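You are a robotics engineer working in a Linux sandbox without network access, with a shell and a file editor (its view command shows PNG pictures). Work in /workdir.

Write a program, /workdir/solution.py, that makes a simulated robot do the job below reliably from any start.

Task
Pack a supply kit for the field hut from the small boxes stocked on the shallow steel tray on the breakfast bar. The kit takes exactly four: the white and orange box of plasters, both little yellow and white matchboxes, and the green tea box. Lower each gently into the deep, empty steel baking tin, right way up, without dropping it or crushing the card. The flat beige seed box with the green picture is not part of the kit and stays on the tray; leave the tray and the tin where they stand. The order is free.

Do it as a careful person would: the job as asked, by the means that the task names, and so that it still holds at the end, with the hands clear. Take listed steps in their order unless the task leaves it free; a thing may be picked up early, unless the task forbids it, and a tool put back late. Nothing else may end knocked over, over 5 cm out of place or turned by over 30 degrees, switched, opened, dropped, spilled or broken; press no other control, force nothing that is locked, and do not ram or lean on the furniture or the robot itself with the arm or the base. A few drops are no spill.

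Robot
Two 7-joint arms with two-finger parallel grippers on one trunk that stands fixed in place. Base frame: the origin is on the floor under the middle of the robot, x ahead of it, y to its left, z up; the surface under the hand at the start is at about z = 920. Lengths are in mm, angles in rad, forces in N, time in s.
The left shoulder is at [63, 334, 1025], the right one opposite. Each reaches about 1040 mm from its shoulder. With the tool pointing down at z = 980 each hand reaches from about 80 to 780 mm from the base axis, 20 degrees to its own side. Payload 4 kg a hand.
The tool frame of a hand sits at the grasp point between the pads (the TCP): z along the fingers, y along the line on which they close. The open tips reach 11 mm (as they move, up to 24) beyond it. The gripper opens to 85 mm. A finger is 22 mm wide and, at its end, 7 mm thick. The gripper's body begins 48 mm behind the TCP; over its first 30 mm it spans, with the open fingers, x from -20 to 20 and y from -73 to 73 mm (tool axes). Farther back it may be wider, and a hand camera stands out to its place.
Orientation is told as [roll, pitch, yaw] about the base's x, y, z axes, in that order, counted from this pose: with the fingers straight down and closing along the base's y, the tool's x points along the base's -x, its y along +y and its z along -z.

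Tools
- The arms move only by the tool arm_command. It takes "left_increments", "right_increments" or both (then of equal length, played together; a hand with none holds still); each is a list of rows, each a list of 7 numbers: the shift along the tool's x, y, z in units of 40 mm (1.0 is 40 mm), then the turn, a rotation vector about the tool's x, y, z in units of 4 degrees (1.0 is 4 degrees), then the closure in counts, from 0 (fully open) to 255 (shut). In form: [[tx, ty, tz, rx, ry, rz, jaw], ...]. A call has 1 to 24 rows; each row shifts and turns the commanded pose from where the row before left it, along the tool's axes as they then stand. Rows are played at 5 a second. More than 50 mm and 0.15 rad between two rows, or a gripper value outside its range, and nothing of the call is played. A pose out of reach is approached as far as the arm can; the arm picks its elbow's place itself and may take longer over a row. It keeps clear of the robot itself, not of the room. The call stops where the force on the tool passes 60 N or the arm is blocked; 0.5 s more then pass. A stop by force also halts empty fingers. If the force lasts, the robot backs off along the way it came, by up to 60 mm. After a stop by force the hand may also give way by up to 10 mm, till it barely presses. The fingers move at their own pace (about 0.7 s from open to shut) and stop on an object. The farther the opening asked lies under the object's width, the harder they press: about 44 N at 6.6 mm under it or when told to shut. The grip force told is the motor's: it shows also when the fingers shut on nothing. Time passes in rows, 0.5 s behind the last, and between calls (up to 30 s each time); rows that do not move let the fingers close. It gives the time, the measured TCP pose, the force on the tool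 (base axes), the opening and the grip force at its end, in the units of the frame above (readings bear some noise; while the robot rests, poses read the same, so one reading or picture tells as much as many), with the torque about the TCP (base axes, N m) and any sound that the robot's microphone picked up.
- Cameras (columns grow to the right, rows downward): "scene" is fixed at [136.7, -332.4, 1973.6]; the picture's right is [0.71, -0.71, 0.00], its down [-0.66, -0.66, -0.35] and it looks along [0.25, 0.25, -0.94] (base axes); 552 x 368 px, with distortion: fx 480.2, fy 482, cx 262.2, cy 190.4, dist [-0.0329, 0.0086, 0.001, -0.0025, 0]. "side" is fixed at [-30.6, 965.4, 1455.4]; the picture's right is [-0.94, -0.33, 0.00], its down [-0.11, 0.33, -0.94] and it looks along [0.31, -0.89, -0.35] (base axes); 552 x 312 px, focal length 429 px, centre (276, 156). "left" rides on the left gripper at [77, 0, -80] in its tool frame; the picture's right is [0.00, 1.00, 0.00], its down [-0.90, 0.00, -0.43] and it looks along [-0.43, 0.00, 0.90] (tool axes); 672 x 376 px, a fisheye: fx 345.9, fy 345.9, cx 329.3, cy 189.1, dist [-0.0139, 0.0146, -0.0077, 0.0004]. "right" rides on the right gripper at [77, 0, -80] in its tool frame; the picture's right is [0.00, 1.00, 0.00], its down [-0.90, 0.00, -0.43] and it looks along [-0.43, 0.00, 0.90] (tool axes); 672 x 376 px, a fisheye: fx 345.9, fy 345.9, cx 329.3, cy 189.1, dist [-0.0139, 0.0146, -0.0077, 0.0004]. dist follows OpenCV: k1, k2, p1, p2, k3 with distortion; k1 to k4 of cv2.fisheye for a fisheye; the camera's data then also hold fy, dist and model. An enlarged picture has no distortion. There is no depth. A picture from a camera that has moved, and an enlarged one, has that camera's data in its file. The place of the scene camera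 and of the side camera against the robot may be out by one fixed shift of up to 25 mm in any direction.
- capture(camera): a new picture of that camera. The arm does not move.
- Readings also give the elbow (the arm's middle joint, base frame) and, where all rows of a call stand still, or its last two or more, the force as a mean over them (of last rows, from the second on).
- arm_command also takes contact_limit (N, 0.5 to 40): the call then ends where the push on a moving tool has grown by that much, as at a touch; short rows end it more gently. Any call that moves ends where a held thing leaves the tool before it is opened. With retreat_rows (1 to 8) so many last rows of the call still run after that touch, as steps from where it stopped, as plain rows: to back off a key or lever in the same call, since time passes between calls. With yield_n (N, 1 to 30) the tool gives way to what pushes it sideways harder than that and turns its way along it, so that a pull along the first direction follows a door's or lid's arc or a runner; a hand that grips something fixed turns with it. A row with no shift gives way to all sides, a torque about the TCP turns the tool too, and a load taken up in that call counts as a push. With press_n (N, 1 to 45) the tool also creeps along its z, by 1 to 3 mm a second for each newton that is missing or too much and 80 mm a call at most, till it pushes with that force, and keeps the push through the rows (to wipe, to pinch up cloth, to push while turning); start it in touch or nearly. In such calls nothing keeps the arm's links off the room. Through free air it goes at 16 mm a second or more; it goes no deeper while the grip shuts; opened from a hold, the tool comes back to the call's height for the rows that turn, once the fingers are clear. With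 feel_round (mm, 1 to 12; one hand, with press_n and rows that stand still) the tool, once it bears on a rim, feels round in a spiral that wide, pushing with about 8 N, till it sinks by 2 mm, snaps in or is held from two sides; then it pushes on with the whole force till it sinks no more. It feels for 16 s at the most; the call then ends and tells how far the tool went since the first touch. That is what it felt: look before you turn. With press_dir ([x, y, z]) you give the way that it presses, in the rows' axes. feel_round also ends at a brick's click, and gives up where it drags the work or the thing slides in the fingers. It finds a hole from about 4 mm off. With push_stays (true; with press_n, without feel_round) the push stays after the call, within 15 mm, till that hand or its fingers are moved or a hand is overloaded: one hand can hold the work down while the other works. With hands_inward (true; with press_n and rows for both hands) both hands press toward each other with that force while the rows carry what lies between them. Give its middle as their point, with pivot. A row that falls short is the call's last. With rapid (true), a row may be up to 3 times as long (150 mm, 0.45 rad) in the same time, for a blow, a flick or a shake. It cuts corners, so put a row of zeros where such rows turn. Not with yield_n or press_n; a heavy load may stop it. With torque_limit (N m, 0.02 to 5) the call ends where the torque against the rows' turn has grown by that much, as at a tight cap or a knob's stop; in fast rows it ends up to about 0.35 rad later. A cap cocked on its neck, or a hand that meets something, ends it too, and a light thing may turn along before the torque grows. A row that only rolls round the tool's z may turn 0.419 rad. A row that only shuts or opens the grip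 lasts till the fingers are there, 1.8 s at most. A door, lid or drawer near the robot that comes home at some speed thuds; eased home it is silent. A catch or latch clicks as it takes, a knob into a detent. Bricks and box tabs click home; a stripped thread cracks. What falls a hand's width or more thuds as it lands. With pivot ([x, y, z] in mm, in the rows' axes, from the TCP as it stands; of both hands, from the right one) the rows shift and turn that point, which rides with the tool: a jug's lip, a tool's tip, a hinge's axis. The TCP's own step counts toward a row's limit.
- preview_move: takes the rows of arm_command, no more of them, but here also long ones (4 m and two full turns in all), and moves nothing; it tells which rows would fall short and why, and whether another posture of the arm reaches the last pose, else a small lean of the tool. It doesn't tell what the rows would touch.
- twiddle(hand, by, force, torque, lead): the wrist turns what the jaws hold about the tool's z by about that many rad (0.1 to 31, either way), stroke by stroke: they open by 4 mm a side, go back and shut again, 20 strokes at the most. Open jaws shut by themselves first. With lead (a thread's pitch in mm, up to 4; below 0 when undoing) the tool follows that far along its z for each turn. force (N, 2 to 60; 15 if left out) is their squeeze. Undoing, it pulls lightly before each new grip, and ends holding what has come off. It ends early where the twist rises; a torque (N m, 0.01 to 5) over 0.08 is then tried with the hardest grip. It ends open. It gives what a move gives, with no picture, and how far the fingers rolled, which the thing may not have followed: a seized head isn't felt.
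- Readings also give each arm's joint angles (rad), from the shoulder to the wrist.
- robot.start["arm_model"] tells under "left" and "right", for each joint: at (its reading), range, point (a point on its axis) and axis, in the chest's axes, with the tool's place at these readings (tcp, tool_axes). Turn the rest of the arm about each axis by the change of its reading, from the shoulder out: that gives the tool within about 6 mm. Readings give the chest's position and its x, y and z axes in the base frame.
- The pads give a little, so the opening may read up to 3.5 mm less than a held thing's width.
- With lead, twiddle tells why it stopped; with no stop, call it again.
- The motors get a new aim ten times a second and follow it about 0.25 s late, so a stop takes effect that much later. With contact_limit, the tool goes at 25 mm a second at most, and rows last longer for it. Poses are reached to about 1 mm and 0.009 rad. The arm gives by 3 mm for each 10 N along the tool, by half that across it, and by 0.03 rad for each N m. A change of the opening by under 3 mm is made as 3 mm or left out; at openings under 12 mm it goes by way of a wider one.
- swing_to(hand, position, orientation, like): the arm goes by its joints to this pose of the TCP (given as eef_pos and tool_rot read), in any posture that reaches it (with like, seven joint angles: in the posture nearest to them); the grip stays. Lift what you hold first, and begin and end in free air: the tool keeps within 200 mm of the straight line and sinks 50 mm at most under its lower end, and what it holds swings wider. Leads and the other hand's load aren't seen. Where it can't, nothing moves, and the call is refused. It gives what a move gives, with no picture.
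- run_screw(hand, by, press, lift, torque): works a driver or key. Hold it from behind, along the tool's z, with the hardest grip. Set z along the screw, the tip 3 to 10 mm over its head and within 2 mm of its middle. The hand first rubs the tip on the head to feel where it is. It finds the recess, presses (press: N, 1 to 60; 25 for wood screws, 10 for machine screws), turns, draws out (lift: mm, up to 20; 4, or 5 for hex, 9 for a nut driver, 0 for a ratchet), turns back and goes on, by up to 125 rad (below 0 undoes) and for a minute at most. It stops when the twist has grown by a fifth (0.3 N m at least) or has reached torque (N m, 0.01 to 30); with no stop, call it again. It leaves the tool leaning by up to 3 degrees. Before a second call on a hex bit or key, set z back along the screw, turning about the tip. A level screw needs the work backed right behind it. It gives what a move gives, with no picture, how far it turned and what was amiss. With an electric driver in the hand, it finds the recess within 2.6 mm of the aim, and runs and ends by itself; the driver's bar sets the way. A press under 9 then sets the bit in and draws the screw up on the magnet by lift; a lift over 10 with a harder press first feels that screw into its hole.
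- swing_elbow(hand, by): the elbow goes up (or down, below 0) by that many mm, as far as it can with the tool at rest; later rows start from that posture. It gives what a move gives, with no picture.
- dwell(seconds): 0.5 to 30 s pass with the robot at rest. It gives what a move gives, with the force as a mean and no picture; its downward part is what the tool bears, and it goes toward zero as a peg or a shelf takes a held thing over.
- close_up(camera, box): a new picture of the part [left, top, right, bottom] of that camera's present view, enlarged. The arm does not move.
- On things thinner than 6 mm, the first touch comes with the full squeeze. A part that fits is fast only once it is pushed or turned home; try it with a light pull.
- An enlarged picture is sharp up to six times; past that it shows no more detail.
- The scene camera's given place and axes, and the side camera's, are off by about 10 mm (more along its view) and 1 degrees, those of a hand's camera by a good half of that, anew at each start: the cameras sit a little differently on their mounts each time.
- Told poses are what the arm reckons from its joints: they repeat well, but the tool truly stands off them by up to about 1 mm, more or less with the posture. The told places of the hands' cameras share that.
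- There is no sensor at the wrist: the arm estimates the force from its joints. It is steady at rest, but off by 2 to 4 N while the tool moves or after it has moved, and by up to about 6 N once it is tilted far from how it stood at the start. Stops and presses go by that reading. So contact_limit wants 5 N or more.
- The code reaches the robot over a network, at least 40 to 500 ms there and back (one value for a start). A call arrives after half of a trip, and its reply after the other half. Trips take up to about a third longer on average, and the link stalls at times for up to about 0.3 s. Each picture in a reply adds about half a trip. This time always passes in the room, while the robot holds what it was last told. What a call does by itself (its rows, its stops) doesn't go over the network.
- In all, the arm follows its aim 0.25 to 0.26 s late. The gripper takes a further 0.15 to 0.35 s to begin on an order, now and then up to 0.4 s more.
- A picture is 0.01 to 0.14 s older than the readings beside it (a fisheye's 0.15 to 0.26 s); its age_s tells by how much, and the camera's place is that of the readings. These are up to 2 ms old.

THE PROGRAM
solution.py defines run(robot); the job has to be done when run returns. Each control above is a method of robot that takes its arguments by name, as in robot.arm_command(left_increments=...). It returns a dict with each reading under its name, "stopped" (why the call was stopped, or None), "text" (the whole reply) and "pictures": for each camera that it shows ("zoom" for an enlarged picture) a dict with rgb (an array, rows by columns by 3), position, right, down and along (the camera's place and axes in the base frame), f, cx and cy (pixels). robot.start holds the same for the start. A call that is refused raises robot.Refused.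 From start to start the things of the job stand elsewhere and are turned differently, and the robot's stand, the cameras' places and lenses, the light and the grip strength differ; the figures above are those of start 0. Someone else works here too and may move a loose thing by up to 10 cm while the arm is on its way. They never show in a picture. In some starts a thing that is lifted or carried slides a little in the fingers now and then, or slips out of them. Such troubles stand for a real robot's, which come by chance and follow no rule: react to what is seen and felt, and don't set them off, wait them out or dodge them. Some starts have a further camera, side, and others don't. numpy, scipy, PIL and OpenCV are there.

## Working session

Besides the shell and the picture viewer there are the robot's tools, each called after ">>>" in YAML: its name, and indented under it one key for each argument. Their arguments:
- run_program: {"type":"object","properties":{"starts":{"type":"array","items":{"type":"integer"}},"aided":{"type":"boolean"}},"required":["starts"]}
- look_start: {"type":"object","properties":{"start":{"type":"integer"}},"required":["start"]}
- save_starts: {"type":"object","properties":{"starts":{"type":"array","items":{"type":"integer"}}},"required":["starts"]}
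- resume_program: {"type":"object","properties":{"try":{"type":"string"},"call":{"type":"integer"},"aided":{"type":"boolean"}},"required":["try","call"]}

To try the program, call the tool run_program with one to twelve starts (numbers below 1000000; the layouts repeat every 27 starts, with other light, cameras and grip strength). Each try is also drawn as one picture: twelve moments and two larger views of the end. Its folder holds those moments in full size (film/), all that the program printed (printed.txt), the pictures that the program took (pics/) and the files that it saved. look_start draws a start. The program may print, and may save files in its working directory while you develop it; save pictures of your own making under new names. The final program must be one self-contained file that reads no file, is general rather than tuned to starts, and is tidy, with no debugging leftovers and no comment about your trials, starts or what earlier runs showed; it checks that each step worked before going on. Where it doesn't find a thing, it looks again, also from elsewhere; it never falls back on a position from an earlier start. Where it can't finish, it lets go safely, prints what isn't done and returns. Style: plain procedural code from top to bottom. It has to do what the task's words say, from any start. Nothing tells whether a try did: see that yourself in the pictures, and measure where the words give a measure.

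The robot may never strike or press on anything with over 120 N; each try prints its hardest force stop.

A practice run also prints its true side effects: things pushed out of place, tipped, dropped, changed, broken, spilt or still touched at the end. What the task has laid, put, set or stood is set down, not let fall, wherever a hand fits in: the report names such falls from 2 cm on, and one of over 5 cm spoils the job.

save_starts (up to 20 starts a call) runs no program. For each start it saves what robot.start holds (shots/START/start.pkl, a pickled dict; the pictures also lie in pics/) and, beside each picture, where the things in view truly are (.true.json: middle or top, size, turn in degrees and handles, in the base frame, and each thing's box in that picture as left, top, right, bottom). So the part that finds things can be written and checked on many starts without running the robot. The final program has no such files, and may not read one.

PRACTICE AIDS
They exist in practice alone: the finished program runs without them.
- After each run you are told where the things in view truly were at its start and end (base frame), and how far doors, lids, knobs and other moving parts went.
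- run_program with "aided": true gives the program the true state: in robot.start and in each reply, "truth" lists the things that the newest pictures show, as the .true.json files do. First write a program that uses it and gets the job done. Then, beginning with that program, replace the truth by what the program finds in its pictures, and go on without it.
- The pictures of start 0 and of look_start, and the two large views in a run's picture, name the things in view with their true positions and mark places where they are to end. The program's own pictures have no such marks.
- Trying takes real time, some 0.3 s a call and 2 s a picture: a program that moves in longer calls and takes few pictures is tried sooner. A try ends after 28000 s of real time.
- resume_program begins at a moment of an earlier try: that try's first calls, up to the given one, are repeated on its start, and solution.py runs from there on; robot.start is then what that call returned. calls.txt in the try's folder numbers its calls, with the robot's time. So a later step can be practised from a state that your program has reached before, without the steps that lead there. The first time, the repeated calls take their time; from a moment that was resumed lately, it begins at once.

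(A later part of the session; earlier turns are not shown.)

```bash
cd /workdir && cat src/f_main.py src/z_dev.py
```

```text
# ---------------------------------------------------------------- looking

def take_view(job, camera, held=None):
    """A new view from a camera; in a hand's view, its fingers and the held points are marked as hidden."""
    picture = job["robot"].capture(camera=camera)["pictures"][camera]
    if camera not in SIDE:
        return mounted(make_view(picture, np.eye(3)), np.zeros(6))
    axes, opening = measured_axes(job, camera), reading(job, camera, "gripper_width")
    points = gripper_points(opening)
    bodies = [points[(points[:, 2] > -50) & (side * points[:, 1] > opening / 2 - 1)] for side in (-1, 1)]
    bodies += [] if held is None else [held]
    view = mounted(make_view(picture, axes), job["mounts"][camera])
    return covered(view, [body @ axes.T + reading(job, camera, "eef_pos") for body in bodies])


def others_than(job, thing):
    return [other for other in placed(job) if other is not thing]


def other_boxes(job, box):
    return [other for other in others_than(job, box) if other["kind"] not in PANS]


def move_along(job, pan, fit):
    """Shift the boxes in a pan as the pan has been shifted."""
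    turn = wrap(2 * (fit["yaw"] - pan["yaw"])) / 2
    for box in job["boxes"]:
        if inside(pan, box):
            x, y, _ = middle(fit) + turn_z(turn) @ (middle(box) - middle(pan))
            box.update(x=x, y=y, yaw=box["yaw"] + turn)


def update(job, view, wanted):
    """Measure the wanted things in a view and check on the rest; tells whether anything has moved."""
    moved = False
    for thing in [*job["pans"].values(), *job["boxes"]]:
        is_wanted = any(thing is other for other in wanted)
        fit = refit(view, thing, others_than(job, thing), is_wanted)
        thing["seen"] = fit is not None
        if fit is None:
            continue
        gone = thing["lost"] or displacement(fit, thing) > 8 or (fit["rest"] != thing["rest"]).any()
        if gone and thing["kind"] in PANS:
            move_along(job, thing, fit)
        if gone or is_wanted and fit["in_sight"] > 0.7:
            thing.update(fit, lost=False, may_have_tipped=False, seen=True)
        moved |= gone
    return moved


def view_of(job, hand, spot, distance, twist):
    """Go and get a hand's view of a spot; None if the hand can't get there."""
    pose = look_pose(hand, spot, distance, twist)
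    job["opening"][hand] = FULL_OPENING
    return take_view(job, hand) if pose is not None and go(job, hand, pose) else None


def look_for(job, thing, distance):
    """Look at a thing's last place from one side after another until it is seen."""
    spot = middle(thing)
    for hand in sorted(SIDE, key=lambda hand: hand != job["working"]):
        for twist in (0.0, 1.5, -1.5):
            view = view_of(job, hand, spot, distance, twist)
            if view:
                update(job, view, [thing])
                if thing["seen"]:
                    return True
    return False


def find(job, box):
    """Find a box however it lies: near its last place, else on the tray or in the tin."""
    box["may_have_tipped"] = True
    for start in (dict(box), *job["pans"].values()):
        box.update(x=start["x"], y=start["y"])
        if look_for(job, box, 300):
            return True
        box["lost"] = True
    return False


def find_pans(job):
    """Find the tray and the tin with the scene camera, or else from high over the bar."""
    job["pans"] = search_pans(take_view(job, "scene"))
    for hand, x, y in (("right", 560, -250), ("left", 560, 200), ("right", 480, -20), ("left", 680, 0)):
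        if len(job["pans"]) < len(PANS):
            view = view_of(job, hand, np.array([x, y, BAR_Z]), 480, 0.0)
            job["pans"] = {**(search_pans(view) if view else {}), **job["pans"]}
    return len(job["pans"]) == len(PANS)


def calibrate(job, hand):
    """Find how a hand's camera sits on its mount by looking at the boxes on the tray from several poses."""
    tray, views, sightings = job["pans"]["tray"], [], []
    for along, distance, twist in CALIBRATION_LOOKS:
        view = view_of(job, hand, middle(tray) + turn_z(tray["yaw"]) @ [along, 0, 0], distance, twist)
        if view is None:
            continue
        views.append(view)
        for box in job["boxes"]:
            fit = refit(view, box, others_than(job, box), True)
            if fit:
                box.update(fit, lost=False)
                sightings += [(view, fit)] * (box["kind"] != "plasters")
    for _ in range(2):
        mount = mount_from(sightings)
        if mount is None:
            return False
        sightings = [(mounted(view, mount), refined(mounted(view, mount), seen_anew(view, box, mount), [], 1))
                     for view, box in sightings]
    job["mounts"][hand] = mount
    for view in reversed(views):
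        update(job, mounted(view, mount), job["boxes"] + [tray] * (view is views[0]))
    return True


# ---------------------------------------------------------------- packing

def is_packed(job, box):
    return not box["lost"] and inside(job["pans"]["tin"], box) and turns_to_go(box) == 0


def holding(job, hand):
    return reading(job, hand, "grasp_force") > 1.5


def hover_over(pose, box):
    return at_height(pose, max(pose[2], box["foot"] + extent(box)[2] + HOVER))


def stand_off(job, pose):
    """A pose farther back along the fingers, from which the hand camera sees more."""
    pose = pose - np.r_[90 * tool_axes(pose)[:, 2], 0, 0]
    while clearance(from_tool(pose, hand_points()), placed(job)) < 15:
        pose = pose + 10 * UP
    return pose


def withdraw(job, hand, box, opening):
    """Open the jaws and rise clear of a box."""
    set_jaws(job, hand, opening)
    hover = hover_over(measured_pose(job, hand), box)
    travel(job, hand, [hover], 25)
    travel(job, hand, [stand_off(job, hover)])


def take(job, box, plan):
    """Close the jaws on a box, looking at it on the way; gives the plan as carried out, or None."""
    hand = plan["hand"]
    job["opening"][hand] = plan["opening"]
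    for near in (False, True):
        hover = hover_over(plan["pose"], box)
        if not (travel(job, hand, [hover]) if near else go(job, hand, stand_off(job, hover))):
            return None
        update(job, take_view(job, hand), [box])
        plan = followed(plan, box, other_boxes(job, box), job["pans"]) if box["seen"] else None
        if plan is None:
            return None
    travel(job, hand, [hover_over(plan["pose"], box)])
    feel_down(job, hand, plan["pose"], 5)
    fit = refined(take_view(job, hand), box, others_than(job, box), 2)
    in_place = fit["in_sight"] < 0.5 or fit["colour"] > EVIDENCE[box["kind"]][1] and apart(fit, box) < 12
    if in_place and measured_pose(job, hand)[2] < plan["pose"][2] + 4:
        for squeeze in (SQUEEZE, SQUEEZE + 3):
            set_jaws(job, hand, plan["width"] - squeeze)
            if reading(job, hand, "grasp_force") > 4:
                break
        if holding(job, hand) and abs(reading(job, hand, "gripper_width") - plan["width"]) < 6:
            return plan
    withdraw(job, hand, box, plan["opening"])
    box["seen"] = False
    return None


def lower(job, hand, place):
    """Lower a held box till it touches; tells how far over place that was."""
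    feel_down(job, hand, place + SET_DOWN_GAP / 2 * UP, 5)
    for _ in range(2):
        feel_down(job, hand, place - 8 * UP, 2)
        height = measured_pose(job, hand)[2] - place[2]
        if height < 2.5 or not holding(job, hand):
            break
    return height


def deliver(job, box, plan):
    """Carry a held box to its pan and lower it there; stops early if it slips out of the jaws."""
    hand, blocked, last_height = plan["hand"], [], np.inf
    for target in [plan["target"]] * 4 + ["tray"] * 2:
        here, others = measured_pose(job, hand), other_boxes(job, box) + blocked
        found = best_place(plan, here, plan["place"][4], target, others, job["pans"])
        if found is None:
            continue
        up, across, _ = carry_route(plan, here, found[0], others + list(job["pans"].values()))
        arrived = travel(job, hand, [up], 25) and holding(job, hand) and travel(job, hand, [across], 35)
        if not holding(job, hand):
            return
        if not arrived or update(job, take_view(job, hand, held_points(plan)), [job["pans"][target]]):
            continue
        height = lower(job, hand, found[0])
        if height < 14 or abs(height - last_height) < 3 or not holding(job, hand):
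            return
        blocked, last_height = blocked + [carried(plan["box"], plan["pose"], found[0])], height
        travel(job, hand, [across], 25)
    way_back = carry_route(plan, measured_pose(job, hand), plan["pose"], placed(job))
    travel(job, hand, (way_back or [])[:2], 25)
    lower(job, hand, plan["pose"] if way_back else at_height(measured_pose(job, hand), plan["pose"][2]))


def move_box(job, box):
    """Make one move with a box and see where it has ended."""
    plan = plan_box(box, other_boxes(job, box), job["pans"])
    plan = plan and take(job, box, plan)
    if plan:
        hand = plan["hand"]
        box["lost"] = True
        deliver(job, box, plan)
        kept = holding(job, hand)
        box.update(carried(plan["box"], plan["pose"], measured_pose(job, hand)), foot=PAN_FLOOR_Z)
        withdraw(job, hand, box, plan["width"] + RELEASE)
        if kept:
            update(job, take_view(job, hand), [box])
        else:
            box.update(lost=True, seen=False)
    if not box["seen"]:
        find(job, box)


def all_in_place(job):
    """Look over the tin once more; tells whether the whole kit stands in it."""
    kit = [box for box in job["boxes"] if box["kind"] in KIT]
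    look_for(job, job["pans"]["tin"], 340)
    for box in [box for box in kit if not box["seen"]]:
        find(job, box)
    return all(is_packed(job, box) for box in kit)


def pack(job):
    """Do the job; tells what is left undone, or None."""
    for hand in SIDE:
        unwind(job, hand)
    if not find_pans(job):
        return "the tray and the tin were not both found, so nothing is packed"
    tray, tin = job["pans"]["tray"], job["pans"]["tin"]
    job["boxes"] = [dict(make_thing(kind, tray["x"], tray["y"], 0.0, PAN_FLOOR_Z), lost=True)
                    for kind in ("tea", "plasters", "matches", "matches", "seed")]
    for hand in SIDE:
        if not (calibrate(job, hand) or calibrate(job, hand)):
            return f"the {hand} hand's camera did not make out the boxes on the tray, so nothing is packed"
    if not look_for(job, tin, 340):
        return "the hand cameras did not make out the tin, so nothing is packed"
    for box in job["boxes"]:
        box["tries"] = 0
        if box["lost"]:
            find(job, box)

    kit = [box for box in job["boxes"] if box["kind"] in KIT]
    for _ in range(MOST_TRIES * len(kit)):
        left = [box for box in kit if not is_packed(job, box)]
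        if not left and all_in_place(job):
            return None
        left = [box for box in kit if not is_packed(job, box) and box["tries"] < MOST_TRIES]
        if not left:
            break
        box = min(left, key=lambda box: (box["lost"], box["tries"] // 4, KIT.index(box["kind"]), apart(box, tin)))
        box["tries"] += 4 if box["lost"] else 1
        if not box["lost"] or find(job, box):
            move_box(job, box)
    names = [box["kind"] for box in kit if not is_packed(job, box)]
    return "not standing in the tin: " + ", ".join(names) if names else None


def run(robot):
    job = {"robot": robot, "reply": robot.start, "working": None, "pans": {}, "boxes": [],
           "opening": dict.fromkeys(SIDE, FULL_OPENING), "mounts": dict.fromkeys(SIDE, np.zeros(6))}
    undone = pack(job)
    park(job)
    print("Not done: " + undone if undone else "The kit is packed.")


import pickle, time, traceback
import builtins
np.set_printoptions(suppress=True, precision=2, linewidth=160)
_log = []
_NAMES={'box of plasters':'plasters','mountain tea box':'tea','matches box':'matches','okra seed box':'seed','coffee tray':'tray','baking tin':'tin'}
_S = {'truth': [], 'spy': None, 'worst': {}}
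def _l(*a): _log.append(' '.join(str(x) for x in a))
def _short(t):
    s = f"{t['kind'][:4]} {t['x']:.1f},{t['y']:.1f},{np.degrees(wrap(t['yaw'])):.0f}" + (f" tip{turns_to_go(t)}" if turns_to_go(t) else '') + (' LOST' if t['lost'] else '')
    if 'score' in t: s += f" s{t['score']:.0f} v{t['in_sight']:.2f} c{t['colour']:.2f} o{t['outline']:.2f}"
    T = [u for u in _S['truth'] if _NAMES.get(u['name']) == t['kind'] and 'yaw' in u]
    if T: s += ' ERR %.1f' % min(np.hypot(u['centre'][0] - t['x'], u['centre'][1] - t['y']) for u in T)
    return s
def _hook(name, after):
    f = globals()[name]
    def g(*a, **k):
        r = f(*a, **k); after(r, *a); return r
    globals()[name] = g
def _upd(r, job, view, wanted):
    for t in [*job['pans'].values(), *job['boxes']]:
        w = any(t is u for u in wanted); old = t.get('_old'); t['_old'] = (t['x'], t['y'])
        if w or old != t['_old']: _l('      ', 'want' if w else 'CHANGED', 'seen' if t['seen'] else 'UNSEEN', _short(t))
    if r: _l('       MOVED')
_hook('update', _upd)
_hook('mount_from', lambda r, s: _l('MOUNT', len(s), None if r is None else (r[:3], np.degrees(r[3:]))))
_hook('search_pans', lambda r, v: _l('PANS', [_short(t) for t in r.values()]))
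_hook('plan_box', lambda p, b, *a: _l('PLAN', _short(b), p and (p['hand'], p['target'], p['pose'], p['place'], p['width'], p['opening'], round(p['cost'], 1))))
_hook('take', lambda p, *a: _l('TAKE', 'ok' if p else 'FAILED'))
_hook('lower', lambda h, *a: _l('LOWER %.1f' % h))
_hook('find', lambda r, job, b: _l('FIND', r, _short(b)))
_hook('unwind', lambda r, job, h: _l('UNWIND', h))
_hook('reach', lambda r, job, h, p: r or _l('REACH FAILED', h, p))
_main = run
class _Spy:
    def __init__(s, robot):
        s.r = robot; s.start = robot.start; s.n = 0; s.seen = {}; s.last = robot.start; s.views = []; s.t0 = time.time(); s.Refused = robot.Refused
        s.note(robot.start)
    def note(s, r):
        groups = {}
        for t in r.get('truth', []) or []:
            if 'yaw' in t and 'van' not in t['name']: groups.setdefault(t['name'], []).append(t)
        for name, ts in groups.items():
            old = s.seen.setdefault(name, [])
            for t in ts:
                key = (tuple(t['centre']), t['yaw'], t['tilt'])
                if old and key not in old: _l('      T', name[:8], t['centre'], t['yaw'], t['tilt'])
            s.seen[name] = (old + [(tuple(t['centre']), t['yaw'], t['tilt']) for t in ts])[-(4 if 'match' in name else 1):]
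    def __getattr__(s, name):
        def call(**k):
            if 'tamper' in globals(): k = tamper(s, name, k)
            r = getattr(s.r, name)(**k); s.n += 1
            if name in ('capture', 'close_up'):
                _l(f'   #{s.n} {name} {k["camera"]}'); _S['truth'] = r.get('truth') or []
                s.views.append(dict(n=s.n, cam=k['camera'], pic=list(r['pictures'].values())[0], truth=r.get('truth'),
                                    reply={a: b for a, b in s.last.items() if a.startswith(('left_', 'right_'))}))
            elif name != 'preview_move':
                s.last = r
                h = k.get('hand') or [a for a in k if a.endswith('increments')][0].split('_')[0]
                extra = {a: b for a, b in r.items() if not a.startswith(('left_', 'right_', 'chest', 'text', 'truth', 'pictures', 'clock', 'stopped', 'left joints', 'right joints'))}
                _l(f"   #{s.n} {r['clock']} {h[0]} n={len(k.get(h + '_increments', []))} {r[h + '_eef_pos']} F{r[h + '_contact_force']} w{r[h + '_gripper_width']} g{r[h + '_grasp_force']} {(r['stopped'] or '')[:110]} {extra or ''}")
            s.note(r)
            return r
        return call
def run(robot):
    spy = _Spy(robot)
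    try:
        _main(spy)
    except Exception:
        _l(traceback.format_exc()); builtins.print(traceback.format_exc()[-600:])
    _l('real time %.0f cpu %.0f' % (time.time() - spy.t0, time.process_time()))
    open('log.txt', 'w').write('\n'.join(_log) + '\n')
    pickle.dump(spy.views, open('views.pkl', 'wb'))
```

```bash
cd /workdir && ls runs/008_start0 && cut -c1-210 runs/008_start0/log.txt | head -260
```

```text
calls.txt
film
film.png
log.txt
pics
printed.txt
solution.py
views.pkl
   #1 5.1 l n=0 [259.7, 619.8, 1200.1] F[1.0, -1.5, -0.2] w85.2 g0.0  
UNWIND left
   #2 10.6 r n=0 [259.9, -619.9, 1200.3] F[1.2, 1.4, -0.8] w85.2 g0.1  
UNWIND right
   #3 capture scene
PANS ['tin 401.0,-362.0,71 s8627 v0.90 c0.77 o0.78 ERR 22.7', 'tray 375.8,96.6,90 s7719 v1.00 c0.67 o0.46']
   #4 16.6 l n=18 [344.7, 119.2, 1212.2] F[-0.1, -0.4, 0.4] w85.2 g0.1  
   #5 capture left
   #6 23.9 l n=23 [376.5, 116.0, 1132.8] F[0.6, -0.7, 0.5] w85.2 g0.0  
   #7 capture left
   #8 30.7 l n=17 [333.3, 34.5, 1093.2] F[0.1, 0.0, 1.0] w85.2 g0.0  
   #9 capture left
   #10 37.2 l n=15 [363.0, 197.7, 1091.6] F[-0.9, -0.4, -0.7] w85.2 g0.0  
   #11 capture left
   #12 44.3 l n=17 [415.2, 48.7, 1132.9] F[-1.0, -1.7, -0.6] w85.2 g0.0  
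   #13 45.7 l n=4 [414.8, 48.4, 1132.6] F[-0.6, -2.8, -0.8] w85.2 g0.0  
   #14 capture left
MOUNT 18 (array([ 2.6 ,  3.59, -1.13]), array([-0.44,  0.11,  0.15]))
MOUNT 18 (array([ 2.81,  3.44, -1.32]), array([-0.46,  0.08,  0.15]))
       CHANGED seen tin 412.2,-375.0,72 s2727 v0.47 c0.85 o0.63 ERR 5.5
       CHANGED seen tray 375.8,96.6,90 s7719 v1.00 c0.67 o0.46 ERR 19.5
       want seen tea 436.5,0.6,-90 s2596 v1.00 c0.85 o0.58 ERR 0.8
       want UNSEEN plas 440.2,183.1,-90 s304 v1.00 c0.67 o0.60 ERR 5.3
       want seen matc 337.0,80.4,-90 s718 v1.00 c0.95 o0.80 ERR 1.1
       want seen matc 337.2,180.4,-90 s836 v1.00 c0.95 o0.78 ERR 1.3
       want seen seed 337.0,-19.6,-90 s869 v1.00 c0.92 o0.79 ERR 1.1
       MOVED
       want UNSEEN tea 436.5,0.6,-90 s2596 v1.00 c0.85 o0.58 ERR 0.8
       want seen plas 437.2,179.6,-90 s357 v1.00 c0.65 o0.67 ERR 1.3
       want seen matc 337.2,80.9,-90 s656 v1.00 c0.87 o0.75 ERR 1.5
       want seen matc 337.5,180.6,-90 s719 v1.00 c0.91 o0.79 ERR 1.6
       want UNSEEN seed 337.0,-19.6,-90 s869 v1.00 c0.92 o0.79 ERR 1.1
       want seen tea 436.5,-0.1,-90 s2379 v0.99 c0.83 o0.69 ERR 0.5
       want seen plas 437.2,179.1,-90 s411 v1.00 c0.70 o0.59 ERR 1.5
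       want seen matc 337.5,80.4,-90 s719 v1.00 c0.91 o0.75 ERR 1.5
       want seen matc 337.2,180.4,-90 s811 v1.00 c0.91 o0.74 ERR 1.3
       want seen seed 337.2,-19.9,-90 s893 v1.00 c0.92 o0.80 ERR 1.3
       want seen tea 436.5,-0.1,-90 s2700 v0.85 c0.87 o0.73 ERR 0.5
       want seen plas 437.2,179.9,-90 s338 v1.00 c0.67 o0.66 ERR 1.3
       want seen matc 337.2,80.6,-91 s679 v1.00 c0.85 o0.76 ERR 1.4
       want seen matc 337.2,180.1,-90 s723 v1.00 c0.91 o0.82 ERR 1.3
       want seen seed 336.8,-19.9,-90 s1011 v1.00 c0.96 o0.81 ERR 0.8
       want seen tray 390.8,82.9,90 s5986 v0.83 c0.58 o0.50 ERR 5.6
       want seen tea 436.9,-0.7,-90 s2282 v0.91 c0.84 o0.67 ERR 1.2
       want seen plas 437.2,179.8,-90 s312 v1.00 c0.60 o0.67 ERR 1.3
       want seen matc 337.2,80.6,-90 s683 v1.00 c0.90 o0.78 ERR 1.3
       want seen matc 337.2,180.6,-90 s677 v1.00 c0.86 o0.74 ERR 1.4
       want seen seed 337.1,-19.6,-90 s919 v1.00 c0.98 o0.74 ERR 1.1
       MOVED
   #15 68.6 l n=24 [274.4, 574.6, 1195.4] F[-1.6, 0.1, 0.7] w85.2 g0.1  
   #16 70.2 l n=5 [262.1, 620.4, 1200.1] F[-0.7, -1.0, -0.7] w85.2 g0.0  
   #17 71.7 l n=4 [260.0, 620.9, 1200.1] F[-0.3, -0.8, -1.2] w85.2 g0.2  
   #18 76.7 r n=22 [365.3, 55.2, 1210.0] F[1.2, -0.2, -0.2] w85.2 g0.0  
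   #19 78.2 r n=4 [366.8, 52.8, 1213.0] F[1.3, 0.1, -0.1] w85.2 g0.1  
   #20 capture right
   #21 84.5 r n=16 [417.2, 112.2, 1132.8] F[0.9, -0.5, 0.2] w85.2 g0.1  
   #22 86.0 r n=4 [417.4, 111.7, 1133.1] F[0.7, 0.2, -0.3] w85.2 g0.0  
   #23 capture right
   #24 91.2 r n=9 [392.1, -20.4, 1093.0] F[1.0, 1.3, -0.8] w85.2 g0.0  
   #25 92.6 r n=4 [392.1, -19.1, 1092.6] F[0.4, 0.8, -0.2] w85.2 g0.3  
   #26 capture right
   #27 99.1 r n=16 [349.3, 135.6, 1092.3] F[1.3, 0.5, 0.3] w85.2 g0.1  
   #28 capture right
   #29 105.2 r n=14 [369.2, 57.7, 1132.9] F[1.5, 0.6, -0.1] w85.2 g0.0  
   #30 capture right
MOUNT 19 (array([ 6.18, -2.62, -1.77]), array([-0.8 , -0.6 , -0.61]))
MOUNT 19 (array([ 5.91, -2.82, -3.47]), array([-0.88, -0.45, -0.48]))
       want seen tea 434.9,1.3,-90 s2660 v0.99 c0.85 o0.74 ERR 1.7
       want UNSEEN plas 431.2,178.3,-90 s168 v1.00 c0.70 o0.53 ERR 5.1
       want seen matc 335.7,80.9,-90 s704 v1.00 c0.89 o0.72 ERR 0.9
       want seen matc 335.2,180.9,-90 s820 v1.00 c0.91 o0.74 ERR 1.1
       want seen seed 335.3,-19.4,-90 s927 v1.00 c0.94 o0.85 ERR 0.9
       want seen tea 435.2,0.8,-90 s3447 v1.00 c0.90 o0.74 ERR 1.1
       want seen plas 435.0,180.3,-90 s312 v1.00 c0.67 o0.71 ERR 1.0
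       want seen matc 335.7,81.1,-90 s741 v1.00 c0.91 o0.71 ERR 1.2
       want seen matc 335.5,180.9,-90 s788 v1.00 c0.94 o0.75 ERR 1.0
       want seen seed 335.3,-19.4,-90 s927 v1.00 c0.94 o0.85 ERR 0.9
       want seen tea 435.2,0.8,-90 s2436 v1.00 c0.84 o0.62 ERR 1.1
       want UNSEEN plas 435.0,180.3,-90 s312 v1.00 c0.67 o0.71 ERR 1.0
       want seen matc 335.4,81.1,-90 s718 v1.00 c0.90 o0.78 ERR 1.3
       want UNSEEN matc 335.5,180.9,-90 s788 v1.00 c0.94 o0.75 ERR 1.0
       want seen seed 335.6,-19.4,-90 s917 v1.00 c0.93 o0.81 ERR 0.7
       want seen tea 434.7,0.5,-90 s2778 v0.94 c0.85 o0.72 ERR 1.4
       want seen plas 435.7,180.3,-90 s415 v1.00 c0.70 o0.72 ERR 0.4
       want seen matc 335.7,80.9,-90 s646 v1.00 c0.87 o0.73 ERR 0.9
       want seen matc 335.5,180.6,-90 s707 v1.00 c0.92 o0.81 ERR 0.8
       want seen seed 335.6,-19.1,-90 s857 v0.75 c0.94 o0.81 ERR 1.0
       want seen tray 389.0,82.9,90 s6389 v0.85 c0.59 o0.52 ERR 4.2
       want seen tea 434.9,0.5,-90 s2805 v1.00 c0.85 o0.74 ERR 1.2
       want seen plas 435.5,180.8,-90 s199 v0.93 c0.57 o0.72 ERR 0.9
       want seen matc 335.7,81.1,-90 s659 v1.00 c0.88 o0.76 ERR 1.2
       want seen matc 335.5,181.1,-90 s680 v1.00 c0.87 o0.75 ERR 1.2
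       want seen seed 335.6,-19.1,-90 s924 v1.00 c0.98 o0.73 ERR 1.0
   #31 125.2 r n=15 [373.0, -370.6, 1186.4] F[2.5, 2.0, 0.0] w85.2 g0.0  
   #32 capture right
       want seen tin 416.0,-378.8,72 s9576 v0.94 c0.88 o0.79 ERR 0.2
PLAN matc 335.7,81.1,-90 s659 v1.00 c0.88 o0.76 ERR 1.2 ('right', 'tin', array([335.66,  81.1 , 947.72,   6.28,   0.  ]), array([ 397.45, -434.85,  947.72,    5.96,    0.  ]), np.float64(53.0), np.float64(77.0)
   #33 130.0 r n=16 [334.7, 81.2, 1074.1] F[2.0, 0.3, -0.3] w77.2 g0.1  
   #34 capture right
       want seen matc 335.4,80.9,-90 s882 v1.00 c0.95 o0.80 ERR 1.0
   #35 132.8 r n=6 [335.0, 80.5, 984.3] F[1.4, 0.5, 0.2] w77.2 g0.2  
   #36 capture right
       want seen matc 335.4,80.9,-90 s844 v1.00 c0.94 o0.72 ERR 1.0
   #37 135.1 r n=4 [335.4, 81.1, 985.5] F[1.6, -0.1, -0.9] w77.2 g0.0  
   #38 137.4 r n=8 [335.9, 80.7, 947.6] F[-0.1, 0.6, -0.6] w77.2 g0.0  
   #39 capture right
   #40 138.8 r n=1 [335.9, 80.8, 948.1] F[0.0, -0.2, 0.6] w52.0 g15.4  
TAKE ok
   #41 141.2 r n=7 [335.9, 81.1, 1017.9] F[0.7, -0.2, -0.7] w52.0 g14.9  
      T matches  [336.0, 80.0, 1002.0] -90.0 0
   #42 146.2 r n=22 [395.4, -435.2, 1016.9] F[0.5, 0.9, -0.3] w52.0 g14.8  
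      T matches  [394.0, -435.0, 1000.0] -108.0 1
   #43 capture right
       want seen tin 416.0,-378.8,72 s9576 v0.94 c0.88 o0.79 ERR 0.2
   #44 149.8 r n=12 [397.6, -434.6, 961.4] F[0.7, -0.2, -0.6] w52.0 g15.7  
      T matches  [397.0, -435.0, 945.0] -108.0 1
   #45 152.2 r n=11 [398.2, -434.6, 948.2] F[1.5, 1.1, -0.3] w52.0 g15.0 stopped in row 9 (right hand): the force on the tool changed by as much as was asked; the commanded pose now l 
      T matches  [397.0, -435.0, 932.0] -108.0 0
LOWER 0.5
   #46 153.5 r n=1 [398.2, -434.6, 948.2] F[1.6, 0.9, -0.7] w65.2 g0.0  
   #47 155.1 r n=5 [397.9, -434.6, 985.4] F[0.1, 1.0, -0.5] w65.2 g0.0  
   #48 157.0 r n=6 [398.2, -435.1, 1074.9] F[0.4, -0.5, -0.9] w65.2 g0.1  
   #49 capture right
       want seen matc 398.0,-434.6,-18 s764 v1.00 c0.94 o0.76 ERR 1.1
PLAN matc 335.5,181.1,-90 s680 v1.00 c0.87 o0.75 ERR 1.2 ('right', 'tin', array([335.51, 177.18, 952.12,   7.86,   0.26]), array([ 452.25, -365.84,  952.12,    5.96,    0.26]), np.float64(36.0), np.float64(60.0
   #50 163.1 r n=21 [334.6, 154.5, 1071.9] F[1.1, 1.0, 0.0] w60.4 g0.0  
   #51 capture right
       want seen matc 335.7,180.1,-90 s734 v1.00 c0.98 o0.82 ERR 0.3
   #52 165.9 r n=6 [336.1, 176.0, 984.6] F[1.0, 0.4, -0.2] w60.4 g0.0  
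      T matches  [309.0, 129.0, 932.0] -89.0 0
   #53 capture right
       want seen matc 308.2,129.9,-89 s450 v0.81 c0.92 o0.77 ERR 1.1
       MOVED
TAKE FAILED
PLAN matc 308.2,129.9,-89 s450 v0.81 c0.92 o0.77 ERR 1.1 ('right', 'tin', array([308.24, 129.85, 947.72,   6.29,   0.  ]), array([ 427.13, -345.09,  947.72,    5.96,    0.  ]), np.float64(53.0), np.float64(77.0
   #54 168.8 r n=5 [335.4, 176.1, 1025.6] F[0.8, 0.9, -0.1] w77.2 g0.0  
   #55 173.1 r n=18 [308.6, 129.6, 1074.6] F[1.2, 0.3, 0.7] w77.2 g0.1  
   #56 capture right
       want seen matc 307.7,130.1,-89 s903 v1.00 c0.96 o0.82 ERR 1.7
   #57 175.9 r n=6 [308.0, 130.4, 985.0] F[-0.4, 1.0, 0.1] w77.2 g0.1  
   #58 capture right
       want seen matc 308.0,129.9,-89 s911 v1.00 c0.95 o0.77 ERR 1.3
   #59 179.1 r n=8 [307.6, 129.8, 946.7] F[-0.1, -0.1, 0.1] w77.2 g0.0  
   #60 capture right
   #61 180.6 r n=1 [307.4, 129.8, 947.4] F[0.4, 0.0, 0.4] w52.0 g14.5  
TAKE ok
   #62 182.8 r n=7 [307.3, 129.6, 1017.4] F[0.8, 0.3, -0.8] w52.0 g14.7  
      T matches  [308.0, 129.0, 1002.0] -89.0 0
   #63 187.7 r n=21 [426.9, -345.9, 1015.9] F[0.1, 0.6, -0.3] w52.0 g14.4  
      T matches  [427.0, -346.0, 1000.0] -108.0 0
   #64 capture right
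       want seen tin 416.0,-378.8,72 s9576 v0.94 c0.88 o0.79 ERR 0.2
   #65 191.1 r n=11 [427.5, -344.2, 961.7] F[1.5, -0.3, 0.5] w52.0 g14.0  
      T matches  [428.0, -345.0, 946.0] -108.0 1
   #66 193.6 r n=12 [426.8, -344.7, 947.7] F[1.2, -0.1, 0.2] w52.0 g14.3 stopped in row 10 (right hand): the force on the tool changed by as much as was asked; the commanded pose now  
      T matches  [427.0, -345.0, 932.0] -108.0 0
LOWER -0.0
   #67 194.9 r n=1 [426.8, -344.6, 947.7] F[1.1, 0.0, -0.1] w65.5 g0.0  
   #68 196.5 r n=5 [426.6, -344.8, 984.9] F[1.6, 1.1, -0.8] w65.5 g0.1  
   #69 198.3 r n=6 [427.0, -344.4, 1075.0] F[1.2, 0.9, -0.2] w65.5 g0.0  
   #70 capture right
       want seen matc 427.4,-345.2,-18 s762 v1.00 c0.94 o0.75 ERR 0.4
PLAN tea 434.9,0.5,-90 s2805 v1.00 c0.85 o0.74 ERR 1.2 None
PLAN tea 434.9,0.5,-90 s2805 v1.00 c0.85 o0.74 ERR 1.2 None
PLAN tea 434.9,0.5,-90 s2805 v1.00 c0.85 o0.74 ERR 1.2 None
PLAN tea 434.9,0.5,-90 s2805 v1.00 c0.85 o0.74 ERR 1.2 None
PLAN plas 435.5,180.8,-90 s199 v0.93 c0.57 o0.72 ERR 0.9 ('right', 'tin', array([ 435.49,  180.76, 1019.09,    7.86,    0.  ]), array([ 444.28, -475.24, 1019.09,    4.39,    0.  ]), np.float64(26.0), np.float64
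   #71 233.1 r n=20 [394.6, 122.8, 1165.5] F[0.2, 0.4, -0.4] w50.4 g0.2  
   #72 234.6 r n=4 [392.6, 122.3, 1163.7] F[1.2, 1.5, -0.6] w50.4 g0.1  
   #73 capture right
       want seen plas 435.5,180.5,-90 s335 v1.00 c0.64 o0.73 ERR 0.7
   #74 238.0 r n=7 [434.8, 179.3, 1073.9] F[-1.0, 0.6, -0.9] w50.4 g0.1  
   #75 capture right
       want seen plas 435.5,179.3,-90 s292 v1.00 c0.90 o0.59 ERR 0.9
   #76 241.8 r n=11 [435.5, 178.9, 1019.3] F[0.6, 0.6, 0.6] w50.4 g0.0  
   #77 capture right
   #78 243.9 r n=1 [435.5, 179.0, 1019.4] F[0.7, 0.7, 0.5] w25.6 g16.7  
      T box of p [436.0, 180.0, 977.0] -90.0 0
TAKE ok
   #79 246.6 r n=9 [417.7, 154.3, 1119.1] F[1.7, 0.0, -1.2] w25.6 g16.5  
      T box of p [418.0, 156.0, 1076.0] -90.0 0
   #80 252.0 r n=24 [435.3, -214.8, 1121.2] F[0.2, 1.2, 0.9] w25.6 g16.5  
      T box of p [437.0, -216.0, 1078.0] 154.0 0
   #81 256.5 r n=19 [447.5, -475.5, 1122.1] F[1.1, 1.1, -0.3] w25.6 g16.3  
      T box of p [446.0, -478.0, 1079.0] 72.0 0
   #82 capture right
       want seen tin 416.0,-378.8,72 s9576 v0.94 c0.88 o0.79 ERR 0.2
   #83 261.2 r n=18 [444.9, -473.9, 1034.1] F[1.6, 0.2, -0.5] w25.6 g17.0  
      T box of p [443.0, -476.0, 991.0] 72.0 0
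   #84 263.7 r n=12 [443.7, -474.8, 1019.8] F[-0.2, 0.5, 0.2] w25.6 g16.7 stopped in row 9 (right hand): the force on the tool changed by as much as was asked; the commanded pose now l 
      T box of p [443.0, -477.0, 977.0] 72.0 0
LOWER 0.7
   #85 264.9 r n=1 [443.7, -474.7, 1019.8] F[-0.3, 0.6, 0.0] w37.6 g0.1  
      T box of p [443.0, -477.0, 976.0] 72.0 0
   #86 266.8 r n=6 [443.2, -475.1, 1074.3] F[1.0, 0.0, -2.1] w37.6 g0.1  
   #87 268.6 r n=6 [444.3, -474.3, 1164.1] F[0.7, 0.8, -0.6] w37.6 g0.0  
   #88 capture right
       want seen plas 443.4,-476.1,-108 s308 v1.00 c0.76 o0.68 ERR 1.0
PLAN tea 434.9,0.5,-90 s2805 v1.00 c0.85 o0.74 ERR 1.2 None
   #89 285.5 r n=24 [407.5, -38.5, 1162.5] F[1.1, 0.3, 0.7] w85.2 g0.1  
   #90 286.7 r n=3 [406.4, -26.2, 1162.0] F[-0.1, -0.3, -0.7] w85.2 g0.0  
   #91 288.1 r n=4 [404.1, -27.1, 1162.5] F[0.7, 0.4, -1.1] w85.2 g0.0  
   #92 capture right
       want seen tea 435.7,0.8,-90 s3480 v1.00 c0.92 o0.73 ERR 0.8
FIND True tea 435.7,0.8,-90 s3480 v1.00 c0.92 o0.73 ERR 0.8
PLAN tea 435.7,0.8,-90 s3480 v1.00 c0.92 o0.73 ERR 0.8 None
PLAN tea 435.7,0.8,-90 s3480 v1.00 c0.92 o0.73 ERR 0.8 None
PLAN tea 435.7,0.8,-90 s3480 v1.00 c0.92 o0.73 ERR 0.8 None
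PLAN tea 435.7,0.8,-90 s3480 v1.00 c0.92 o0.73 ERR 0.8 None
PLAN tea 435.7,0.8,-90 s3480 v1.00 c0.92 o0.73 ERR 0.8 None
   #93 323.0 r n=20 [257.9, -619.6, 1199.6] F[0.8, 1.3, -0.1] w85.2 g0.1  
   #94 324.4 r n=4 [260.6, -619.4, 1200.5] F[0.0, 0.8, -0.9] w85.2 g0.0  
real time 731 cpu 175
```

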